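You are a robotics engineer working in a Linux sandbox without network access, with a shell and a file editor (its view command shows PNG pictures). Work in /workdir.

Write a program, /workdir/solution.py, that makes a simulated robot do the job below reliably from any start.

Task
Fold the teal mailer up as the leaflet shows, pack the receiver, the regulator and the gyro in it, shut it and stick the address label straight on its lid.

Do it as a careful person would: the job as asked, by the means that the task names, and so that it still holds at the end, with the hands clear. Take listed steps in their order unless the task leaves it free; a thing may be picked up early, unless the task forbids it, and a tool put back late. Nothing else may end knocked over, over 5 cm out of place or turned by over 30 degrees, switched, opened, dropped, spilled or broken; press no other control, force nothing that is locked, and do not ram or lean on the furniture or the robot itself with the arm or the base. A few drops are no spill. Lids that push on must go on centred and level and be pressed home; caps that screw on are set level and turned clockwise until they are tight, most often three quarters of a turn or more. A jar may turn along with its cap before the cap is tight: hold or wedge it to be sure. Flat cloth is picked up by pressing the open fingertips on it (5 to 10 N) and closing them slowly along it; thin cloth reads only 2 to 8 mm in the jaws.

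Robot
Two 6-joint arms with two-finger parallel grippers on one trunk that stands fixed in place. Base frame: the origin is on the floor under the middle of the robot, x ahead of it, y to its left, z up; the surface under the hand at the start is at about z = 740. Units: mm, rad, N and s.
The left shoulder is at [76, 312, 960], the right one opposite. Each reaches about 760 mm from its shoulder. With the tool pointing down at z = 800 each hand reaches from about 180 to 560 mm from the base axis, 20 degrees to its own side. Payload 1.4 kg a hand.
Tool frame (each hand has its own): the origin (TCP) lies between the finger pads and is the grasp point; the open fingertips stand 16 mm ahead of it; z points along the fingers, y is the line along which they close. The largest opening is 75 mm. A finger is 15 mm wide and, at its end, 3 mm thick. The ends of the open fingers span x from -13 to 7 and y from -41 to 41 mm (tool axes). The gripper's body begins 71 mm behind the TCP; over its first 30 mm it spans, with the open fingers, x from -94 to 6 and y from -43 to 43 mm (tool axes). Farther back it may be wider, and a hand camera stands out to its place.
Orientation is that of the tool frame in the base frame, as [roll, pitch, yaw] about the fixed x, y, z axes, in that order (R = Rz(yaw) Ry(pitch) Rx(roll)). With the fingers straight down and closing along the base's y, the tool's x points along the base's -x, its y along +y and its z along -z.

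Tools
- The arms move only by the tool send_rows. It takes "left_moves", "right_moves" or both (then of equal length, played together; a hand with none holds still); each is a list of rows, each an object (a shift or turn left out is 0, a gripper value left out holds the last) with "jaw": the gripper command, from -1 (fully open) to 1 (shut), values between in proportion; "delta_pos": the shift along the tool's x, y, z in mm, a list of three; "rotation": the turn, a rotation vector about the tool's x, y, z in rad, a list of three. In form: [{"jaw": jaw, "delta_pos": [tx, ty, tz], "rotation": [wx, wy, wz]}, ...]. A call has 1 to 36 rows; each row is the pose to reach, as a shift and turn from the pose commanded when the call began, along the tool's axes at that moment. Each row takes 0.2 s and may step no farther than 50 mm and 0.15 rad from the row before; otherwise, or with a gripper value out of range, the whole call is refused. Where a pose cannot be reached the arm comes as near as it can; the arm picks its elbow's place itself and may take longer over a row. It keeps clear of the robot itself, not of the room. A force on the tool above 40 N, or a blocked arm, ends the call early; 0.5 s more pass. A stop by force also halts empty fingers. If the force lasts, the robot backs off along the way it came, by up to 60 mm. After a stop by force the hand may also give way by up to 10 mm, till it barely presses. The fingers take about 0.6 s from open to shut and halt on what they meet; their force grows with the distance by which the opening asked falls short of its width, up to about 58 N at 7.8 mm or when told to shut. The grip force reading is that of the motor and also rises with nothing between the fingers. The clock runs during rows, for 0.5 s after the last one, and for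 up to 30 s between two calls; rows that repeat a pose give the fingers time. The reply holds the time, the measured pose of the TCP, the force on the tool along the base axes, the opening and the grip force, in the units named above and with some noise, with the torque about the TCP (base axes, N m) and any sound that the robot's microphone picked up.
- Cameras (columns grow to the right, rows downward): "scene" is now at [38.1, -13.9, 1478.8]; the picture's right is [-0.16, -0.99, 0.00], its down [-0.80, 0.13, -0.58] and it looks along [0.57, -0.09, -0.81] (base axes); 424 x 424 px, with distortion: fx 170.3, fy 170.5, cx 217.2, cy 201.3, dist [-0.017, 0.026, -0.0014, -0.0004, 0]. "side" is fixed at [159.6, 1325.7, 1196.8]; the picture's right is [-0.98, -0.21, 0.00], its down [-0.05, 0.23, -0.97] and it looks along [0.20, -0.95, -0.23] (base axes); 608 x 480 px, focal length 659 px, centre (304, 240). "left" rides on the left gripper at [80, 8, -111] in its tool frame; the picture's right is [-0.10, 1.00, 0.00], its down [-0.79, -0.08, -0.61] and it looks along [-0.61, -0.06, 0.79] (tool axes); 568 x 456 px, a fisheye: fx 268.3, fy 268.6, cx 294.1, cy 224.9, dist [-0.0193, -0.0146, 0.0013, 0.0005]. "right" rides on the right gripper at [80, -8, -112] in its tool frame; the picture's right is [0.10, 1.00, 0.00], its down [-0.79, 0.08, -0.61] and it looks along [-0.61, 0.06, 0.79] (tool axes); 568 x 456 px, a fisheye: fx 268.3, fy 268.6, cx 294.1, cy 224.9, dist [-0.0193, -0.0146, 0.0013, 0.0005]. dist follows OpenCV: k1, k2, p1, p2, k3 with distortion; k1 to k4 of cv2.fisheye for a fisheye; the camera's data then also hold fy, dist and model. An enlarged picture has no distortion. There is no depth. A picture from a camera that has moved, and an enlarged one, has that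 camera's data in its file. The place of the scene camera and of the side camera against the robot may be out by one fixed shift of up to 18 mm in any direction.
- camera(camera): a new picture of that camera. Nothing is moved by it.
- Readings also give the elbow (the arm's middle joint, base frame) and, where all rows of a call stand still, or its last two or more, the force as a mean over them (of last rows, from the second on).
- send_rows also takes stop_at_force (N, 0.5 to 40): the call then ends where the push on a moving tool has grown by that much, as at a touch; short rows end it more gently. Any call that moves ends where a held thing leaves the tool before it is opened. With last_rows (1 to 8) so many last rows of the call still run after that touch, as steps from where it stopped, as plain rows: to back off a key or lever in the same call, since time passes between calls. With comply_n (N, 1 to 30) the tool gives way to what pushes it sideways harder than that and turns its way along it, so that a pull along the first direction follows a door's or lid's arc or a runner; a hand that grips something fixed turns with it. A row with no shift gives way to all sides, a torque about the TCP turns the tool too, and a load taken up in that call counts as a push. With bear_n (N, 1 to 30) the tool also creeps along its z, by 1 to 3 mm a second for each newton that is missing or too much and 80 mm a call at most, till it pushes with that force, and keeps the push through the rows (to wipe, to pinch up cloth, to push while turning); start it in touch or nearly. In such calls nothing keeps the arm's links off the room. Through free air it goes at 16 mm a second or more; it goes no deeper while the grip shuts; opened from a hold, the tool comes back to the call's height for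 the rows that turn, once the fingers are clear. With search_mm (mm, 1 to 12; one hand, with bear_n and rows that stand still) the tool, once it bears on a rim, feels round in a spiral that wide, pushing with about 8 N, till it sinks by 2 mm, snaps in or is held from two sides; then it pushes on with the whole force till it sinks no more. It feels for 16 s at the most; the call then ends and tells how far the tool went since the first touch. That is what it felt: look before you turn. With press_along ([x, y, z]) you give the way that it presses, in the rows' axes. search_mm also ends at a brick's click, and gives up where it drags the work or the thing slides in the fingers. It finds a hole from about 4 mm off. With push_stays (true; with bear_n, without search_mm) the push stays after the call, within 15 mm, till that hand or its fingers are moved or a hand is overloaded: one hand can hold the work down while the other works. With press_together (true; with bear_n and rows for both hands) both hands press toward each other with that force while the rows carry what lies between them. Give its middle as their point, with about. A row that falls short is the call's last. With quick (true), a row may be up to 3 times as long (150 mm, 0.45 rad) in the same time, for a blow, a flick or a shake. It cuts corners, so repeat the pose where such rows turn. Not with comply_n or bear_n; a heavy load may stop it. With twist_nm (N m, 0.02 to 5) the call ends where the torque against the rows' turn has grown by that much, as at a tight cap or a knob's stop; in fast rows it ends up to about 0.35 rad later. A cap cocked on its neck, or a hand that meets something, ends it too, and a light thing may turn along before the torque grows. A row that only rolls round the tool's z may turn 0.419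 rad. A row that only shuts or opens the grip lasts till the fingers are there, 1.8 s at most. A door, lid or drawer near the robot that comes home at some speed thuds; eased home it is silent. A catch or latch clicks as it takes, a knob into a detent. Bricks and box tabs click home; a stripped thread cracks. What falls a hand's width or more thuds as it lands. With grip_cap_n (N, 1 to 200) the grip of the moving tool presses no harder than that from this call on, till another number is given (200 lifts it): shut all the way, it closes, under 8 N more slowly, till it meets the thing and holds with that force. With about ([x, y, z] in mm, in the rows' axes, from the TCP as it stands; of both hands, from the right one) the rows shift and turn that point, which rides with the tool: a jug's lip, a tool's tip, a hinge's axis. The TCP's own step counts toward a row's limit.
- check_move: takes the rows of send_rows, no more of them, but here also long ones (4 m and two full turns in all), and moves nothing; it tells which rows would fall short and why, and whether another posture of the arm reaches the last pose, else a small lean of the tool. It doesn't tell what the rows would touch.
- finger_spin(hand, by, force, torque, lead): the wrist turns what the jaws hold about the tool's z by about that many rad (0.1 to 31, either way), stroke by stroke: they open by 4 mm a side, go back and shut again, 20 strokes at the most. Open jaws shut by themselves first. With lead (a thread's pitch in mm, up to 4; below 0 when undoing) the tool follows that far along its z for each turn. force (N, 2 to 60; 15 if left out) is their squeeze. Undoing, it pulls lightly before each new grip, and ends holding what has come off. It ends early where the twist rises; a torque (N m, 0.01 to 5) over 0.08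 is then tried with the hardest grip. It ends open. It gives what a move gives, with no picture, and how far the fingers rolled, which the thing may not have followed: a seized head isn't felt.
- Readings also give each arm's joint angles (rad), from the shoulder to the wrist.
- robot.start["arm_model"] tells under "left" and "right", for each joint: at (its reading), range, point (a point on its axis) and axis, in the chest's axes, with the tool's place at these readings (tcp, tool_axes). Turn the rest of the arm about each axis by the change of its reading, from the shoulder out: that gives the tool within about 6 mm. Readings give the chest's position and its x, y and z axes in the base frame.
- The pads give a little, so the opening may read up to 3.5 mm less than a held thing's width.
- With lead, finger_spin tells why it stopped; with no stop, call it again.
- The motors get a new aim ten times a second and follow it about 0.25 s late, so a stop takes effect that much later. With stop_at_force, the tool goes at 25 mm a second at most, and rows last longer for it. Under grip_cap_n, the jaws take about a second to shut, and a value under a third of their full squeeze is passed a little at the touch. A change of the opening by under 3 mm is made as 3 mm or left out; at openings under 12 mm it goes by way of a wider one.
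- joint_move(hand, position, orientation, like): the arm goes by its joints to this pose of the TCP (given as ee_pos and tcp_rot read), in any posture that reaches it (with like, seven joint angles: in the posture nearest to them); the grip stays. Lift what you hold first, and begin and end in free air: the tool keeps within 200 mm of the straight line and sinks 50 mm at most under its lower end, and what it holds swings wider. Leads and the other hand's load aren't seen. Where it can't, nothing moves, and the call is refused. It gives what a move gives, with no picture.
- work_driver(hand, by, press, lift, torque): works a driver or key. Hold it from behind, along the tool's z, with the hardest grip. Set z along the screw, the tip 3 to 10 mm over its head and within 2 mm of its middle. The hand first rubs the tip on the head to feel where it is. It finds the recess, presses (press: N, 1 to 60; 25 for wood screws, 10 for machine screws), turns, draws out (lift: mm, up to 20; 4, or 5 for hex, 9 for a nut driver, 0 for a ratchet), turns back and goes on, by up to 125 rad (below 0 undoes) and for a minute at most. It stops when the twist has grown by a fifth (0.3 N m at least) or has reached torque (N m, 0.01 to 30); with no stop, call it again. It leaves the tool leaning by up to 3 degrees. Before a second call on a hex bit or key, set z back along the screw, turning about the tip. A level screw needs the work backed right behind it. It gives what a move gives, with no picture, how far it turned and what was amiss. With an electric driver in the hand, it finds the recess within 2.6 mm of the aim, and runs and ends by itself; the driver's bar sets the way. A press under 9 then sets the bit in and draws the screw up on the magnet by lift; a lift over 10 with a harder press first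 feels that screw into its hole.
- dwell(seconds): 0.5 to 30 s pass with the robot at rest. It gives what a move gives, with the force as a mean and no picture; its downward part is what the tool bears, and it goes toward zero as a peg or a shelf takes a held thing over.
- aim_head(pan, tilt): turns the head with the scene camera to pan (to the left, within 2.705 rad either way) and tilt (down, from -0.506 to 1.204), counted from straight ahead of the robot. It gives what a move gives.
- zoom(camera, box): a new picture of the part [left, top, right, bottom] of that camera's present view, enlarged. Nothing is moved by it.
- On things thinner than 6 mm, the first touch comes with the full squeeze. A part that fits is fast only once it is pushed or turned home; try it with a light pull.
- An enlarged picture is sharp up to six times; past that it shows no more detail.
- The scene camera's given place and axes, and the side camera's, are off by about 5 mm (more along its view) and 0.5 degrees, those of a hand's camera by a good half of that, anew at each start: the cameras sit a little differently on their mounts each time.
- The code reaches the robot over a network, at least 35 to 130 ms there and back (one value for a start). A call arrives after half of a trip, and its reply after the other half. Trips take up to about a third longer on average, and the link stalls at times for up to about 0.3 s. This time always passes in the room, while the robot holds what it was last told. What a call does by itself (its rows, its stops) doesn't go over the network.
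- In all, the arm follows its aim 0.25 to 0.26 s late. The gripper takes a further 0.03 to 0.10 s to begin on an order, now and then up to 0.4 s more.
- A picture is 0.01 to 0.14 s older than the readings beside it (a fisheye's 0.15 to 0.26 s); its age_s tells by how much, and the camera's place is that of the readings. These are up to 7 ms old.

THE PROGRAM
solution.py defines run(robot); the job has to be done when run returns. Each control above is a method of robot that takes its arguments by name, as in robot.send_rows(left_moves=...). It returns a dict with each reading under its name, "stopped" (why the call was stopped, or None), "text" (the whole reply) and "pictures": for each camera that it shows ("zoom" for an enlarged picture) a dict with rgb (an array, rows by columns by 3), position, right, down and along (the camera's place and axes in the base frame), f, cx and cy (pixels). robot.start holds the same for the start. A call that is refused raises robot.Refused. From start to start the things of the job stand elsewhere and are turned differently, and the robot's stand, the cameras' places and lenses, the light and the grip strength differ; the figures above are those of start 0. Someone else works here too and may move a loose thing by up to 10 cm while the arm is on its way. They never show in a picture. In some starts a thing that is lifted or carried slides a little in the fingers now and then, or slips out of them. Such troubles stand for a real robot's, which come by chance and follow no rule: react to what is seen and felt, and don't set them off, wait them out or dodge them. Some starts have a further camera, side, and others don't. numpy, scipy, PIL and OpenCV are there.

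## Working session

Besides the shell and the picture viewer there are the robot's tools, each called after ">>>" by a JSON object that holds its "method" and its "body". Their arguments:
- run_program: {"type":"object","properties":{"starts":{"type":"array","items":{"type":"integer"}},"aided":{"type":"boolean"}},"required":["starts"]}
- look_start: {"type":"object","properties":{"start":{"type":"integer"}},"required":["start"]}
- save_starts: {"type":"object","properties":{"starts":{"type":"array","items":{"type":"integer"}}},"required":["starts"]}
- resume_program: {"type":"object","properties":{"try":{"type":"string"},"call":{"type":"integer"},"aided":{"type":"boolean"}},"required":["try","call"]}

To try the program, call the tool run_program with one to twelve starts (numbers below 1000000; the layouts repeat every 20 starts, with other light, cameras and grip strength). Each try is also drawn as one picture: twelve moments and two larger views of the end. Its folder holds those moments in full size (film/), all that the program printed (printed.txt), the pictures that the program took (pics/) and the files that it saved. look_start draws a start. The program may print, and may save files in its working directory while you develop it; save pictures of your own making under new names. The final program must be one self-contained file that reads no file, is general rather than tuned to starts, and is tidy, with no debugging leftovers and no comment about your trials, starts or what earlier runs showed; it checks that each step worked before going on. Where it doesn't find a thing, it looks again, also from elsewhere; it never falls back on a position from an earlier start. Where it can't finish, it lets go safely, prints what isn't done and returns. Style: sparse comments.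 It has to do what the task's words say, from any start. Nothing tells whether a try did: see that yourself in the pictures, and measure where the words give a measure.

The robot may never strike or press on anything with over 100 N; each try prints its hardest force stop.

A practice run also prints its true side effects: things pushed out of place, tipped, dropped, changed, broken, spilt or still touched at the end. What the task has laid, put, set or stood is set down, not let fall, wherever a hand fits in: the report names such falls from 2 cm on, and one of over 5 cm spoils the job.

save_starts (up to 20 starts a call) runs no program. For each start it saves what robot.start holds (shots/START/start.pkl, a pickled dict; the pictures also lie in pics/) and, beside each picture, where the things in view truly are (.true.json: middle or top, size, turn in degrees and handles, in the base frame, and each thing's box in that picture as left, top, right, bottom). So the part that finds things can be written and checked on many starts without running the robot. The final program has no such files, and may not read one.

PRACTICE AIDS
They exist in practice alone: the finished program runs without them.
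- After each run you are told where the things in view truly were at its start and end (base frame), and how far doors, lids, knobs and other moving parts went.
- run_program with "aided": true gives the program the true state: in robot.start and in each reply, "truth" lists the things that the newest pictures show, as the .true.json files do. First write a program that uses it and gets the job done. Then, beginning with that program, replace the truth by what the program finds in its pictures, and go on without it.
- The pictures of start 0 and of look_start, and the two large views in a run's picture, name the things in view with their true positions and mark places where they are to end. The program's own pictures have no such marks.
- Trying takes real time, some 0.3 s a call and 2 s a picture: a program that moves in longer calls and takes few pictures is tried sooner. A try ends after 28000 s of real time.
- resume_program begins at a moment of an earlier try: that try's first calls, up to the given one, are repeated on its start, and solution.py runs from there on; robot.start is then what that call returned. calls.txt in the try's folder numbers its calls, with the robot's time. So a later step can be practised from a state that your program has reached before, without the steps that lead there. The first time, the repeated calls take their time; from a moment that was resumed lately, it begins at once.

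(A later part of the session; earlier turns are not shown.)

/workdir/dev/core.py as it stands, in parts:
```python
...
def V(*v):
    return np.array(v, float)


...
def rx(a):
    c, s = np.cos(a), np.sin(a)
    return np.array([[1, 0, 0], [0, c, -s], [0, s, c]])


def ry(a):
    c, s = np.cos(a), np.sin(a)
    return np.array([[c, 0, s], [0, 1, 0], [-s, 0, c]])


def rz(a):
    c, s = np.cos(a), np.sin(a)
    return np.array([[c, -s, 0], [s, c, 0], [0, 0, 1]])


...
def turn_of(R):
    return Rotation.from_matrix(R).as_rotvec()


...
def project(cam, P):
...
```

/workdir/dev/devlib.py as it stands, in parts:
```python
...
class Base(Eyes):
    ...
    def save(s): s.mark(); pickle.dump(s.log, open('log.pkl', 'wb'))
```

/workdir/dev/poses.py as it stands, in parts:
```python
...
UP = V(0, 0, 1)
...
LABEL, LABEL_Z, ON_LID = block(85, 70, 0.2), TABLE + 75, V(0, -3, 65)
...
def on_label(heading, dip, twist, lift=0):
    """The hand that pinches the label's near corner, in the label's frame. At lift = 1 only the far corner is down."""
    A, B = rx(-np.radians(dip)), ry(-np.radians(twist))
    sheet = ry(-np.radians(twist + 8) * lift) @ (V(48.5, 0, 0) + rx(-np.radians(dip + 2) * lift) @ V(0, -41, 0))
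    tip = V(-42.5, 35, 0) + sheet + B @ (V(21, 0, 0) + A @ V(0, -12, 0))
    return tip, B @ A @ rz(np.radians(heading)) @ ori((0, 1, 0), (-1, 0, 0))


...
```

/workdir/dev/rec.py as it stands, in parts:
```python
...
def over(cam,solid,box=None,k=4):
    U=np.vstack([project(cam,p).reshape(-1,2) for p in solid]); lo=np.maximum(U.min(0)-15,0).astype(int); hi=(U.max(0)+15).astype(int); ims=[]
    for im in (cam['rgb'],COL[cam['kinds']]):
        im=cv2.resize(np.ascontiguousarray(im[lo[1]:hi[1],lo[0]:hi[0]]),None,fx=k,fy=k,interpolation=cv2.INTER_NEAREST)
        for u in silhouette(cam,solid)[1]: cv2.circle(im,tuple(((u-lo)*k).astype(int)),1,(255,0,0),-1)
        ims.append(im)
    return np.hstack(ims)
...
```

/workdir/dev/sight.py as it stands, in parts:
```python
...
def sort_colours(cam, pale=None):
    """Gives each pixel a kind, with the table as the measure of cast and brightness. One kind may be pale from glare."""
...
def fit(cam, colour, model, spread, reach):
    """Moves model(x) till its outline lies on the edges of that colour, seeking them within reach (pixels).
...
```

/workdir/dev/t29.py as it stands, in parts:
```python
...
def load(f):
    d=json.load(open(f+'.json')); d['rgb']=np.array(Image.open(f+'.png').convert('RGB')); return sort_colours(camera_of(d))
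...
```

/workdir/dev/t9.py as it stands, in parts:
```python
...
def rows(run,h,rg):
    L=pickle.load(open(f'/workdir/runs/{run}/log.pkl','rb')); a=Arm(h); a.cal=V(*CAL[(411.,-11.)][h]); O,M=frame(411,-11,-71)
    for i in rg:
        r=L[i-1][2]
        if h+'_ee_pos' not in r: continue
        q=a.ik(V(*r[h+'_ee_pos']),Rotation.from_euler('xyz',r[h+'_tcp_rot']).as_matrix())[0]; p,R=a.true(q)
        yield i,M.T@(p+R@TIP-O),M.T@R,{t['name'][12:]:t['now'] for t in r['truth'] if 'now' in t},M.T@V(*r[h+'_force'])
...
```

View /workdir/pics/b.png

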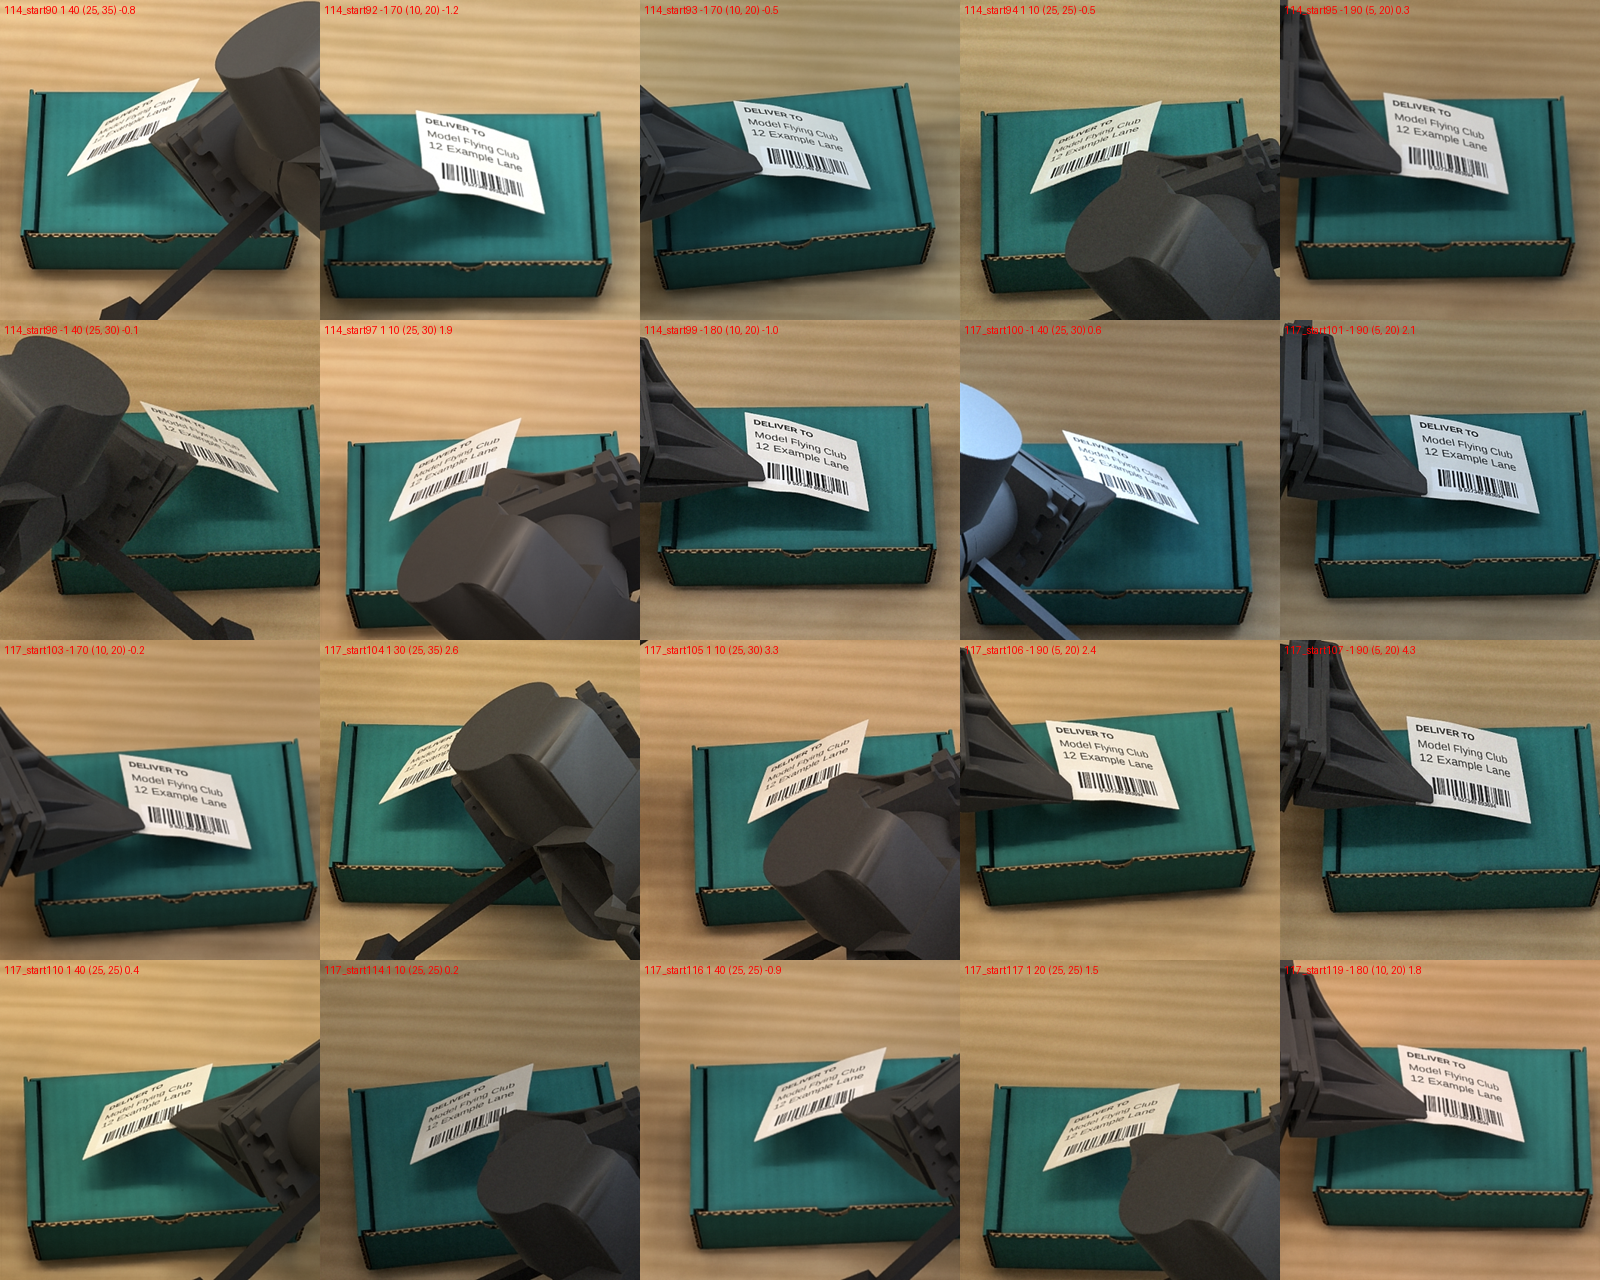

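```bash
cd /workdir && cat > dev/t31.py <<'E'
import sys,glob,pickle,re,os
exec(''.join(open(f'/workdir/dev/{n}.py').read()+'\n' for n in ('core','box','sight','poses')))
np.set_printoptions(precision=1,suppress=True)
from PIL import Image, ImageDraw
data=pickle.load(open('/tmp/over.pkl','rb')); rows=[]
W=Image.new('RGB',(1600,1280))
for k,o in enumerate(data):
    s=o['sd']; S=V(s,1,1); dip,twist=o['lay']; cam=sort_colours(o['over']); O,M=o['O'],o['M']
    tip,R=on_label(o['heading'],dip,twist,1)
    p,Rt=o['p_over']; Q=Rt@(R*V(1,s,1)).T   # label frame (right-hand coordinates) -> world
    def model(x):
        P=LABEL-V(-42.5,35,0)
        u=(P[...,0]*0.77-P[...,1]*0.64)/110
        w=(P[...,0]*0.64+P[...,1]*0.77)/55
        P=P+np.multiply.outer(x[6]*4*u*(1-u)+x[7]*w*w,UP)
        B=ry(-np.radians(twist+8)+x[4])@rx(-np.radians(dip+2)+x[5])
        g=V(48.5,-41,0); P=(P-g)@B.T+ry(-np.radians(twist+8))@rx(-np.radians(dip+2))@g+V(-42.5,35,0)-tip
        P=P@Q.T@rz(x[3]).T+p+M@x[:3]
        return [P]
    x,C,agree,share=fit(cam,'white',model,(4,4,3,0.05,0.1,0.1,4,3),30)
    F=M.T@rz(x[3])@Q*S; yaw=np.degrees(turn_of(F)[2]); nominal=np.degrees(turn_of(M.T@Q*S)[2])
    rows.append((s,o['seen'],yaw,nominal,agree,share,*np.degrees(x[4:6]),*x[6:]))
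    print(o['name'],s,o['heading'],o['lay'],'end',round(o['seen'],1),'fit',round(yaw,1),'nom',round(nominal,1),'sd',np.degrees(C[3,3]**.5).round(1),x[:3],np.degrees(x[4:6]),x[6:],agree,round(share,2),o['end'][:2])
    if k>=16:
        im=Image.fromarray(cam['rgb']); d=ImageDraw.Draw(im); d.line([tuple(u) for u in project(cam,model(x)[0][0])],fill='red',width=2); W.paste(im.resize((320,320)),((k-16)%5*320,(k-16)//5*320))
W.save('/workdir/pics/b.png')
r=np.array(rows)
for s in (1,-1):
    a=r[r[:,0]==s]; print(s,len(a),'end',a[:,1].mean(),a[:,1].std(),'resid',(a[:,1]-a[:,2]).mean(),(a[:,1]-a[:,2]).std(),np.corrcoef(a[:,1],a[:,2])[0,1],'nom',(a[:,1]-a[:,3]).std())
E
time python3 dev/t31.py
```

```text
112_start40 -1 40 (25, 30) end -0.1 fit -1.2 nom 0.5 sd 0.4 [-0.7  5.3  0.6] [ 3.4 -5.1] [ 1.5 -1.7] 92 0.94 [-0.5  7.1]
112_start41 -1 90 (5, 20) end -2.0 fit -2.2 nom 0.4 sd 0.2 [ 9.   2.5 -5.3] [ 3.7 -6.2] [ 3.8 -2.6] 101 0.99 [ 2.8 -3.2]
112_start43 -1 70 (10, 20) end -1.0 fit -1.6 nom -0.1 sd 0.2 [ 5.2 -2.9 -7. ] [ 2.3 -7.6] [ 5.3 -3.4] 98 1.0 [ 2.9 -6.1]
112_start44 1 30 (25, 35) end 3.0 fit 0.6 nom 0.5 sd 0.5 [-1.7  1.3 -1.2] [-1.5 -4.1] [ 1.4 -3. ] 86 0.95 [3.  1.9]
112_start46 -1 90 (5, 20) end -1.2 fit -1.0 nom -0.3 sd 0.2 [ 4.6  5.7 -4.4] [ 2.5 -6.5] [ 4.9 -3.3] 101 0.99 [ 1.1 -3. ]
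112_start47 -1 90 (5, 20) end 0.9 fit 1.3 nom -0.2 sd 0.2 [ 7.6  6.  -3.4] [ 2.1 -5.5] [ 4.1 -3.2] 97 0.98 [1.1 3. ]
112_start49 -1 70 (10, 20) end -2.2 fit -2.1 nom 0.0 sd 0.2 [ 9.7  4.9 -8.9] [ 2.6 -7.3] [ 4.7 -3.2] 102 0.99 [13. -0.]
112_start52 -1 70 (10, 20) end -1.7 fit -2.5 nom -0.0 sd 0.2 [ 2.   7.  -2.3] [ 2.2 -8.4] [ 3.5 -3.3] 91 0.95 [1.1 6. ]
112_start53 -1 60 (15, 20) end -1.5 fit -3.0 nom 0.1 sd 0.2 [ 9.6  5.3 -6.7] [ 3.1 -6.6] [ 3.3 -2.7] 93 0.95 [6.9 3.2]
112_start54 1 10 (25, 35) end 0.6 fit 4.3 nom -0.2 sd 0.5 [-2.1  0.4 -1.3] [ 4.7 -6.6] [ 2.8 -2.4] 80 0.92 [-5.9  4.1]
112_start55 -1 90 (5, 20) end -0.6 fit -0.5 nom -0.0 sd 0.2 [ 8.6  1.9 -6.1] [ 2.6 -6.7] [ 4.8 -3.3] 103 0.99 [ 5.9 -4.2]
112_start56 -1 40 (25, 35) end 1.7 fit -0.3 nom -0.3 sd 0.5 [-4.1  2.4  0.8] [ 2.9 -5. ] [ 2.3 -2.3] 91 0.93 [-3.1  3.9]
114_start80 -1 40 (25, 25) end -0.9 fit -1.1 nom 1.4 sd 0.2 [ 1.  10.  -0.6] [ 5.7 -1.9] [-1.  -0.2] 97 0.95 [-5.5  5.5]
114_start84 1 30 (25, 35) end 0.4 fit -2.6 nom -0.7 sd 0.6 [-3.9  1.5 -1.6] [-3.6 -3.1] [ 0.4 -1.9] 67 0.89 [7. 2.]
114_start85 1 10 (20, 30) end 1.6 fit 3.8 nom -1.2 sd 0.2 [ 6.3  9.5 -2.2] [ 4.  -7.8] [ 3.2 -2.6] 100 0.95 [7.2 3.6]
114_start87 -1 90 (5, 20) end 2.3 fit 2.4 nom 1.1 sd 0.2 [ 5.5  5.  -4.9] [ 2.3 -6.7] [ 4.9 -3.1] 96 1.0 [0. 0.]
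114_start90 1 40 (25, 35) end -0.8 fit 1.6 nom -0.7 sd 0.4 [ 1.4  1.9 -0.1] [ 3.7 -6.4] [ 2.6 -2.3] 90 0.92 [4. 1.]
114_start92 -1 70 (10, 20) end -1.2 fit -2.0 nom 1.1 sd 0.2 [ 4.6  6.9 -3. ] [ 2.4 -7.8] [ 3.8 -3.1] 92 0.96 [0. 1.]
114_start93 -1 70 (10, 20) end -0.5 fit -1.6 nom 0.9 sd 0.3 [ 6.9  3.6 -4.7] [ 0.7 -8.9] [ 3.9 -3.1] 92 0.98 [ 2.8 -2.3]
114_start94 1 10 (25, 25) end -0.5 fit 2.6 nom -1.3 sd 0.3 [-2.   3.5 -1.9] [ 3.7 -7.1] [ 2.1 -2.2] 94 0.95 [0.1 2. ]
114_start95 -1 90 (5, 20) end 0.3 fit 0.7 nom 1.2 sd 0.2 [ 5.7  6.3 -3.2] [ 1.8 -7.2] [ 4.2 -3.2] 93 0.98 [ 2. -0.]
114_start96 -1 40 (25, 30) end -0.1 fit -1.7 nom 0.1 sd 0.4 [-4.   2.  -0.3] [ 3.4 -5.1] [ 2.5 -2.2] 91 0.94 [-7.   0.2]
114_start97 1 10 (25, 30) end 1.9 fit 4.4 nom -1.4 sd 0.3 [-4.   2.5 -3.7] [ 5.  -7.8] [ 3.  -2.5] 93 0.88 [-5.6  5.4]
114_start99 -1 80 (10, 20) end -1.0 fit -1.8 nom 0.9 sd 0.2 [ 3.3  2.1 -7.2] [ 3.  -7.1] [ 4.9 -3.4] 98 0.99 [-0. -7.]
117_start100 -1 40 (25, 30) end 0.6 fit -1.1 nom 0.8 sd 0.3 [-4.1  5.1 -0.6] [ 3.5 -5.6] [ 2.7 -2.2] 92 0.84 [-3.  7.]
117_start101 -1 90 (5, 20) end 2.1 fit 2.6 nom 1.0 sd 0.2 [ 9.1  7.4 -6.6] [ 2.6 -4.9] [ 3.7 -2.8] 100 0.98 [8. 5.]
117_start103 -1 70 (10, 20) end -0.2 fit -0.2 nom 1.0 sd 0.2 [ 6.3  2.  -2.1] [ 2.9 -4.2] [ 2.4 -1.9] 101 0.99 [ 1.9 -3.1]
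117_start104 1 30 (25, 35) end 2.6 fit 0.8 nom -1.2 sd 1.0 [ 3.3  1.3 -0.3] [ 3.6 -5. ] [ 2. -2.] 58 0.97 [3.  2.1]
117_start105 1 10 (25, 30) end 3.3 fit 5.5 nom -0.8 sd 0.2 [ 1.6  4.4 -1.9] [ 5.2 -7.3] [ 1.7 -1.8] 98 0.93 [ 0.9 10. ]
117_start106 -1 90 (5, 20) end 2.4 fit 3.8 nom 1.8 sd 0.2 [ 4.4  9.6 -2.1] [ 2.8 -4.5] [ 3.1 -2.6] 96 0.98 [3.1 1.8]
117_start107 -1 90 (5, 20) end 4.3 fit 3.2 nom 1.0 sd 0.2 [0.6 7.4 0. ] [1.9 3.1] [ 3.2 -3.4] 99 0.97 [-4.   1.1]
117_start110 1 40 (25, 25) end 0.4 fit 1.8 nom -0.8 sd 0.3 [ 4.1  0.5 -1.2] [ 3.2 -7.2] [ 3.  -2.6] 90 0.95 [4.2 2.7]
117_start114 1 10 (25, 25) end 0.2 fit 2.1 nom -1.5 sd 0.2 [-1.   0.1 -2.5] [ 4.2 -5.4] [ 2.8 -2.3] 93 0.96 [-2.4  5.3]
117_start116 1 40 (25, 25) end -0.9 fit 1.8 nom -0.6 sd 0.3 [ 6.5  4.6 -0.4] [ 2.9 -6.4] [ 2.3 -2.1] 92 0.94 [5.5 7.6]
117_start117 1 20 (25, 25) end 1.5 fit 4.8 nom -1.0 sd 0.2 [3.7 3.2 1. ] [ 4.5 -8.9] [ 2.3 -2.4] 98 0.94 [1.9 5. ]
117_start119 -1 80 (10, 20) end 1.8 fit 1.9 nom 0.9 sd 0.2 [-0.1  5.5 -5.2] [ 1.8 -5.7] [ 4.7 -3.2] 94 0.99 [-1.1  3. ]
1 13 end 1.0351603016903255 1.3556062065291878 resid -1.3890370012412456 2.169916504759516 0.2673464275714499 nom 1.3739193319034078
-1 23 end 0.08754021695148881 1.6371550962222645 resid 0.43434544038792383 0.8271878806723338 0.9035724477125611 nom 1.4983855609790797
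real	0m3.370s
user	0m3.403s
sys	0m0.164s
```

View /workdir/pics/b.png

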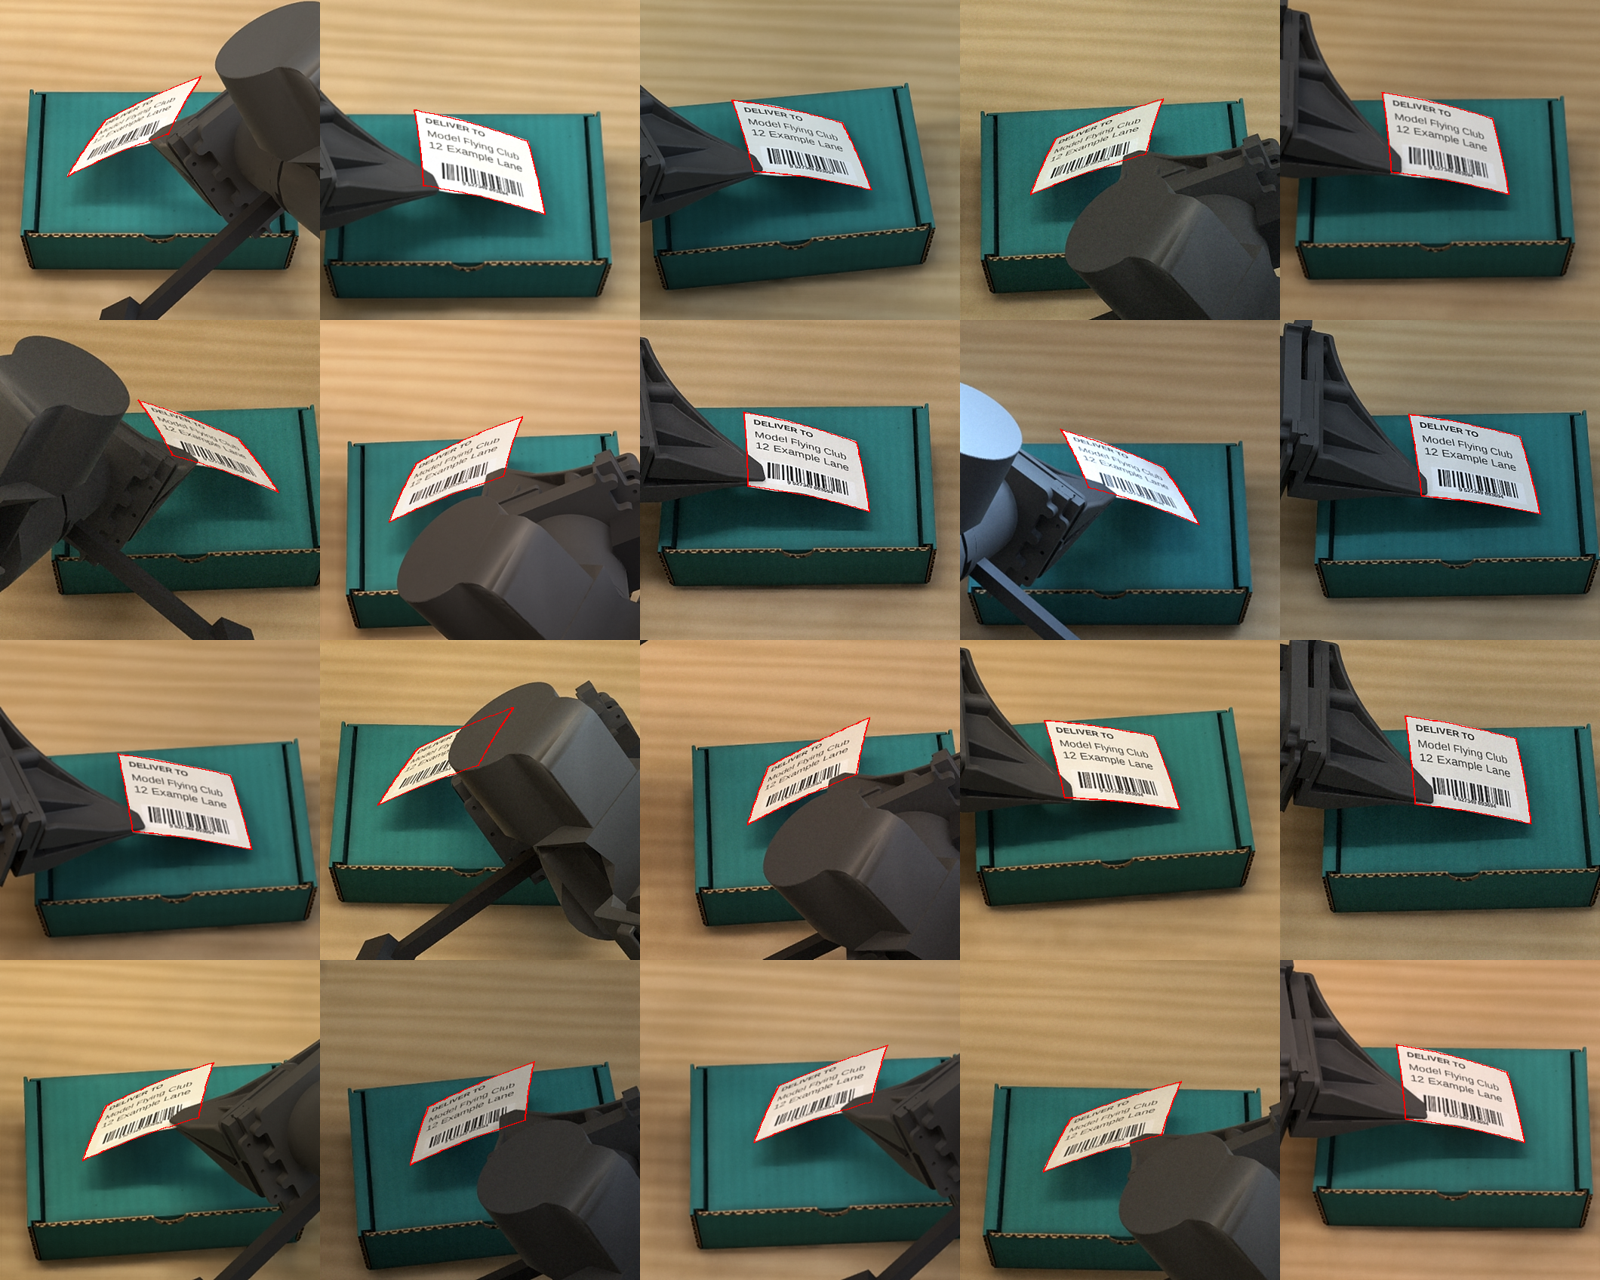

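```bash
cd /workdir && cat > dev/t32.py <<'E'
import sys,glob,pickle,re,os
exec(''.join(open(f'/workdir/dev/{n}.py').read()+'\n' for n in ('core','box','sight','poses')))
np.set_printoptions(precision=1,suppress=True)
data=pickle.load(open('/tmp/over.pkl','rb'))
FAR=V(-42.5,35,0)
def hanging(dip,twist,x):
    P=LABEL-FAR
    along,across=P@V(0.77,-0.64,0)/110,P@V(0.64,0.77,0)/55
    P=P+np.multiply.outer((3.3+x[2])*4*along*(1-along)-(2.6+x[3])*across**2,UP)
    return P@(ry(-np.radians(twist+5)+x[0])@rx(-np.radians(dip+8.5)+x[1])).T+FAR
def go(spread,reach,show=False,off=(0,0,0)):
  rows=[]
  for k,o in enumerate(data):
    s=o['sd']; S=V(s,1,1); dip,twist=o['lay']; cam=o['over'] if 'kinds' in o['over'] else sort_colours(o['over']); O,M=o['O'],o['M']
    model=lambda x:[O+((S*hanging(dip,twist,x[4:]))@rz(x[3]+off[2]).T+ON_LID+V(*off[:2],6)+x[:3])@M.T]
    x,C,agree,share=fit(cam,'white',model,spread,reach)
    x[:2]+=off[:2]; x[3]+=off[2]
    rows.append((s,dip,twist,o['seen'],np.degrees(x[3]),*o['end'][:2],*x[:3],agree,share))
    if show: print(o['name'],s,o['heading'],o['lay'],'end',round(o['seen'],1),'fit',np.degrees(x[3]).round(1),o['end'][:2],x[:3],np.degrees(x[4:6]),x[6:],agree,round(share,2))
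  r=np.array(rows); s,dip,twist=r[:,:3].T
  out=[]
  for name,e,A in (('yaw',r[:,3]-r[:,4],[s,s*dip]),('x',r[:,5]-r[:,7],[s,s*twist,s*0+1]),('y',r[:,6]-r[:,8],[s*0+1,dip])):
    A=np.array(A).T; c=np.linalg.lstsq(A,e,rcond=None)[0]; out.append(f'{name} {c.round(3).tolist()} sd {(e-A@c).std():.2f} max {abs(e-A@c).max():.1f}')
  print(spread,reach,off,' | '.join(out),'min agree',r[:,-2].min(),r[:,-1].min().round(2))
  return r
r=go((7,7,2,.08,.03,.04,1.5,1),30,True); print(r[:,3].std(),r[:,5:7].std(0))
go((7,7,2,.08,.02,.02,1,.7),30); go((7,7,2,.08,.01,.02,.7,.4),30); go((7,7,1,.08,.05,.05,2,1),30)
for off in ((10,0,0),(0,-10,.1),(-8,8,-.15)):
  for reach in (30,45): go((7,7,2,.08,.02,.02,1,.7),reach,off=off)
print(data[0]['over']['rgb'].shape)
E
time python3 dev/t32.py
```

```text
112_start40 -1 40 (25, 30) end -0.1 fit -1.8 [-0.5  7.1] [-2.6  3.2 -0. ] [0.5 1.2] [-1.1 -0.4] 93 0.93
112_start41 -1 90 (5, 20) end -2.0 fit -2.3 [ 2.8 -3.2] [ 1.6 -4.4 -3. ] [-0.3  0.2] [0.6 0.2] 102 0.99
112_start43 -1 70 (10, 20) end -1.0 fit -1.4 [ 2.9 -6.1] [-0.8 -9.8 -3.8] [-1.6 -0.6] [1.6 0.5] 98 1.0
112_start44 1 30 (25, 35) end 3.0 fit 2.9 [3.  1.9] [ 1.9 -0.7 -0.4] [-3.2  0.6] [-2.2  0.4] 89 0.94
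112_start46 -1 90 (5, 20) end -1.2 fit -1.4 [ 1.1 -3. ] [-2.2 -2.9 -3.7] [-1.2 -0.9] [1.4 0.5] 98 0.99
112_start47 -1 90 (5, 20) end 0.9 fit 1.6 [1.1 3. ] [ 0.5  1.  -1.4] [-1.4  1.6] [0.9 0.5] 98 0.99
112_start49 -1 70 (10, 20) end -2.2 fit -2.1 [13. -0.] [ 4.2 -0.9 -4.6] [-0.3 -0.7] [1.4 0.5] 101 0.99
112_start52 -1 70 (10, 20) end -1.7 fit -3.0 [1.1 6. ] [-3.1  0.4 -2.2] [-1.1 -2.8] [0.3 0.6] 91 0.95
112_start53 -1 60 (15, 20) end -1.5 fit -2.7 [6.9 3.2] [ 6.7  1.  -2.8] [-0.2  0.4] [0.5 0.2] 98 0.95
112_start54 1 10 (25, 35) end 0.6 fit 4.3 [-5.9  4.1] [-6.   0.4  0.6] [2.9 0.7] [-0.2 -0.1] 82 0.91
112_start55 -1 90 (5, 20) end -0.6 fit -0.3 [ 5.9 -4.2] [ 2.  -3.1 -3.5] [-1.   0.3] [1.3 0.4] 104 0.99
112_start56 -1 40 (25, 35) end 1.7 fit -1.0 [-3.1  3.9] [-5.   1.4  0.7] [0.4 1.2] [-0.4 -0.2] 93 0.94
114_start80 -1 40 (25, 25) end -0.9 fit -1.0 [-5.5  5.5] [-4.6  4.6 -0.8] [1.8 4.8] [-3.  -1.3] 99 0.96
114_start84 1 30 (25, 35) end 0.4 fit 6.7 [7. 2.] [ -3.7 -12.5  -0.8] [-0.6 -3.5] [2.  0.9] 60 0.94
114_start85 1 10 (20, 30) end 1.6 fit 3.7 [7.2 3.6] [10.5  3.5 -0.2] [ 1.2 -1. ] [0.3 0.2] 104 0.95
114_start87 -1 90 (5, 20) end 2.3 fit 2.2 [0. 0.] [-4.2 -3.2 -2.7] [-1.1 -0.6] [1.5 0.3] 97 1.0
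114_start90 1 40 (25, 35) end -0.8 fit 1.8 [4. 1.] [ 5.3 -2.7  0.6] [ 1. -0.] [-0.3 -0.2] 93 0.94
114_start92 -1 70 (10, 20) end -1.2 fit -1.7 [0. 1.] [-2.3  0.5 -0.7] [-0.3 -0.6] [0.8 0.4] 97 0.96
114_start93 -1 70 (10, 20) end -0.5 fit -1.2 [ 2.8 -2.3] [-1.4 -2.8 -2.8] [-2.1 -1.5] [0.8 0.4] 94 0.97
114_start94 1 10 (25, 25) end -0.5 fit 2.0 [0.1 2. ] [ 2.2 -1.2 -1.1] [1.  0.4] [-0.  0.] 96 0.96
114_start95 -1 90 (5, 20) end 0.3 fit 0.9 [ 2. -0.] [-0.7  4.  -0.7] [-0.4  0.4] [1.2 0.2] 97 0.98
114_start96 -1 40 (25, 30) end -0.1 fit -2.4 [-7.   0.2] [-7.1 -2.5  0.8] [0.3 0.8] [-0.3 -0.2] 93 0.93
114_start97 1 10 (25, 30) end 1.9 fit 3.2 [-5.6  5.4] [-1.8  4.5  0.5] [2.5 0.9] [0.3 0.1] 98 0.91
114_start99 -1 80 (10, 20) end -1.0 fit -1.7 [-0. -7.] [-2.8 -5.7 -3. ] [ 0.4 -0.3] [1.4 0.5] 99 0.99
117_start100 -1 40 (25, 30) end 0.6 fit -1.4 [-3.  7.] [-6.2  1.7  0.1] [0.5 0.6] [-0.4 -0.2] 91 0.83
117_start101 -1 90 (5, 20) end 2.1 fit 2.4 [8. 5.] [ 4.6  2.4 -4.2] [-0.3  1.2] [0.3 0.1] 99 0.97
117_start103 -1 70 (10, 20) end -0.2 fit -0.4 [ 1.9 -3.1] [ 0.2 -3.  -1.8] [-0.6  2.2] [-0.4 -0.1] 100 0.99
117_start104 1 30 (25, 35) end 2.6 fit 1.2 [3.  2.1] [ 5.2  1.2 -0.1] [1.1 1.3] [-0.9 -0.2] 58 0.98
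117_start105 1 10 (25, 30) end 3.3 fit 4.9 [ 0.9 10. ] [ 4.6  4.8 -1. ] [1.7 0.2] [-1.1 -0.4] 98 0.93
117_start106 -1 90 (5, 20) end 2.4 fit 3.1 [3.1 1.8] [-6.1  1.9 -2.6] [-0.9  0.8] [-0.4  0. ] 96 0.98
117_start107 -1 90 (5, 20) end 4.3 fit 2.5 [-4.   1.1] [-1.5  7.3  3.7] [-0.7  9.3] [-0.2  0.3] 98 0.98
117_start110 1 40 (25, 25) end 0.4 fit 1.9 [4.2 2.7] [ 6.8 -4.2 -0.4] [ 0.  -0.6] [0.1 0.2] 91 0.96
117_start114 1 10 (25, 25) end 0.2 fit 1.7 [-2.4  5.3] [ 4.5  1.2 -0.1] [1.2 2.1] [-0.1  0.1] 94 0.95
117_start116 1 40 (25, 25) end -0.9 fit 1.5 [5.5 7.6] [10.3  2.5 -0.2] [-0.4  0.8] [-0.3  0. ] 92 0.94
117_start117 1 20 (25, 25) end 1.5 fit 4.9 [1.9 5. ] [ 6.5 -1.   0.4] [ 1.2 -2.5] [-0.7 -0. ] 98 0.95
117_start119 -1 80 (10, 20) end 1.8 fit 1.5 [-1.1  3. ] [-5.   1.8 -3.2] [-0.9  0.3] [1.1 0.3] 95 0.98
(7, 7, 2, 0.08, 0.03, 0.04, 1.5, 1) 30 (0, 0, 0) yaw [0.51, -0.101] sd 1.18 max 4.2 | x [-10.125, 0.3, -0.674] sd 2.95 max 11.0 | y [-1.162, 0.214] sd 2.81 max 10.4 min agree 58.0 0.83
1.6072259364513373 [4.3 3.8]
(7, 7, 2, 0.08, 0.02, 0.02, 1, 0.7) 30 (0, 0, 0) yaw [0.451, -0.096] sd 1.04 max 3.3 | x [-10.154, 0.302, -0.675] sd 3.01 max 11.7 | y [-1.212, 0.215] sd 2.61 max 9.1 min agree 54.0 0.84
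(7, 7, 2, 0.08, 0.01, 0.02, 0.7, 0.4) 30 (0, 0, 0) yaw [0.261, -0.082] sd 1.04 max 3.6 | x [-10.128, 0.302, -0.686] sd 3.11 max 12.5 | y [-1.567, 0.237] sd 2.54 max 8.8 min agree 56.0 0.83
(7, 7, 1, 0.08, 0.05, 0.05, 2, 1) 30 (0, 0, 0) yaw [0.335, -0.074] sd 1.34 max 5.3 | x [-8.996, 0.242, -0.754] sd 2.30 max 6.1 | y [0.164, 0.147] sd 2.61 max 8.7 min agree 60.0 0.83
(7, 7, 2, 0.08, 0.02, 0.02, 1, 0.7) 30 (10, 0, 0) yaw [0.453, -0.096] sd 1.03 max 3.2 | x [-10.213, 0.304, -0.684] sd 3.03 max 11.8 | y [-1.206, 0.215] sd 2.62 max 9.2 min agree 55.0 0.84
(7, 7, 2, 0.08, 0.02, 0.02, 1, 0.7) 45 (10, 0, 0) yaw [0.479, -0.097] sd 1.03 max 3.2 | x [-10.073, 0.297, -0.71] sd 2.93 max 11.0 | y [-1.301, 0.219] sd 2.60 max 9.0 min agree 59.0 0.83
(7, 7, 2, 0.08, 0.02, 0.02, 1, 0.7) 30 (0, -10, 0.1) yaw [0.529, -0.101] sd 1.06 max 3.5 | x [-10.246, 0.306, -0.652] sd 3.09 max 12.3 | y [-1.077, 0.219] sd 2.64 max 9.4 min agree 56.0 0.84
(7, 7, 2, 0.08, 0.02, 0.02, 1, 0.7) 45 (0, -10, 0.1) yaw [0.538, -0.102] sd 1.07 max 3.4 | x [-10.141, 0.301, -0.666] sd 3.01 max 11.6 | y [-1.11, 0.22] sd 2.63 max 9.3 min agree 59.0 0.83
(7, 7, 2, 0.08, 0.02, 0.02, 1, 0.7) 30 (-8, 8, -0.15) yaw [0.358, -0.09] sd 1.03 max 3.5 | x [-10.236, 0.306, -0.674] sd 3.02 max 11.7 | y [-1.219, 0.208] sd 2.62 max 9.0 min agree 54.0 0.84
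(7, 7, 2, 0.08, 0.02, 0.02, 1, 0.7) 45 (-8, 8, -0.15) yaw [0.338, -0.089] sd 1.05 max 3.4 | x [-10.188, 0.304, -0.677] sd 3.02 max 11.8 | y [-1.26, 0.21] sd 2.59 max 8.9 min agree 56.0 0.84
(424, 424, 3)
real	0m6.176s
user	0m6.210s
sys	0m0.156s
```

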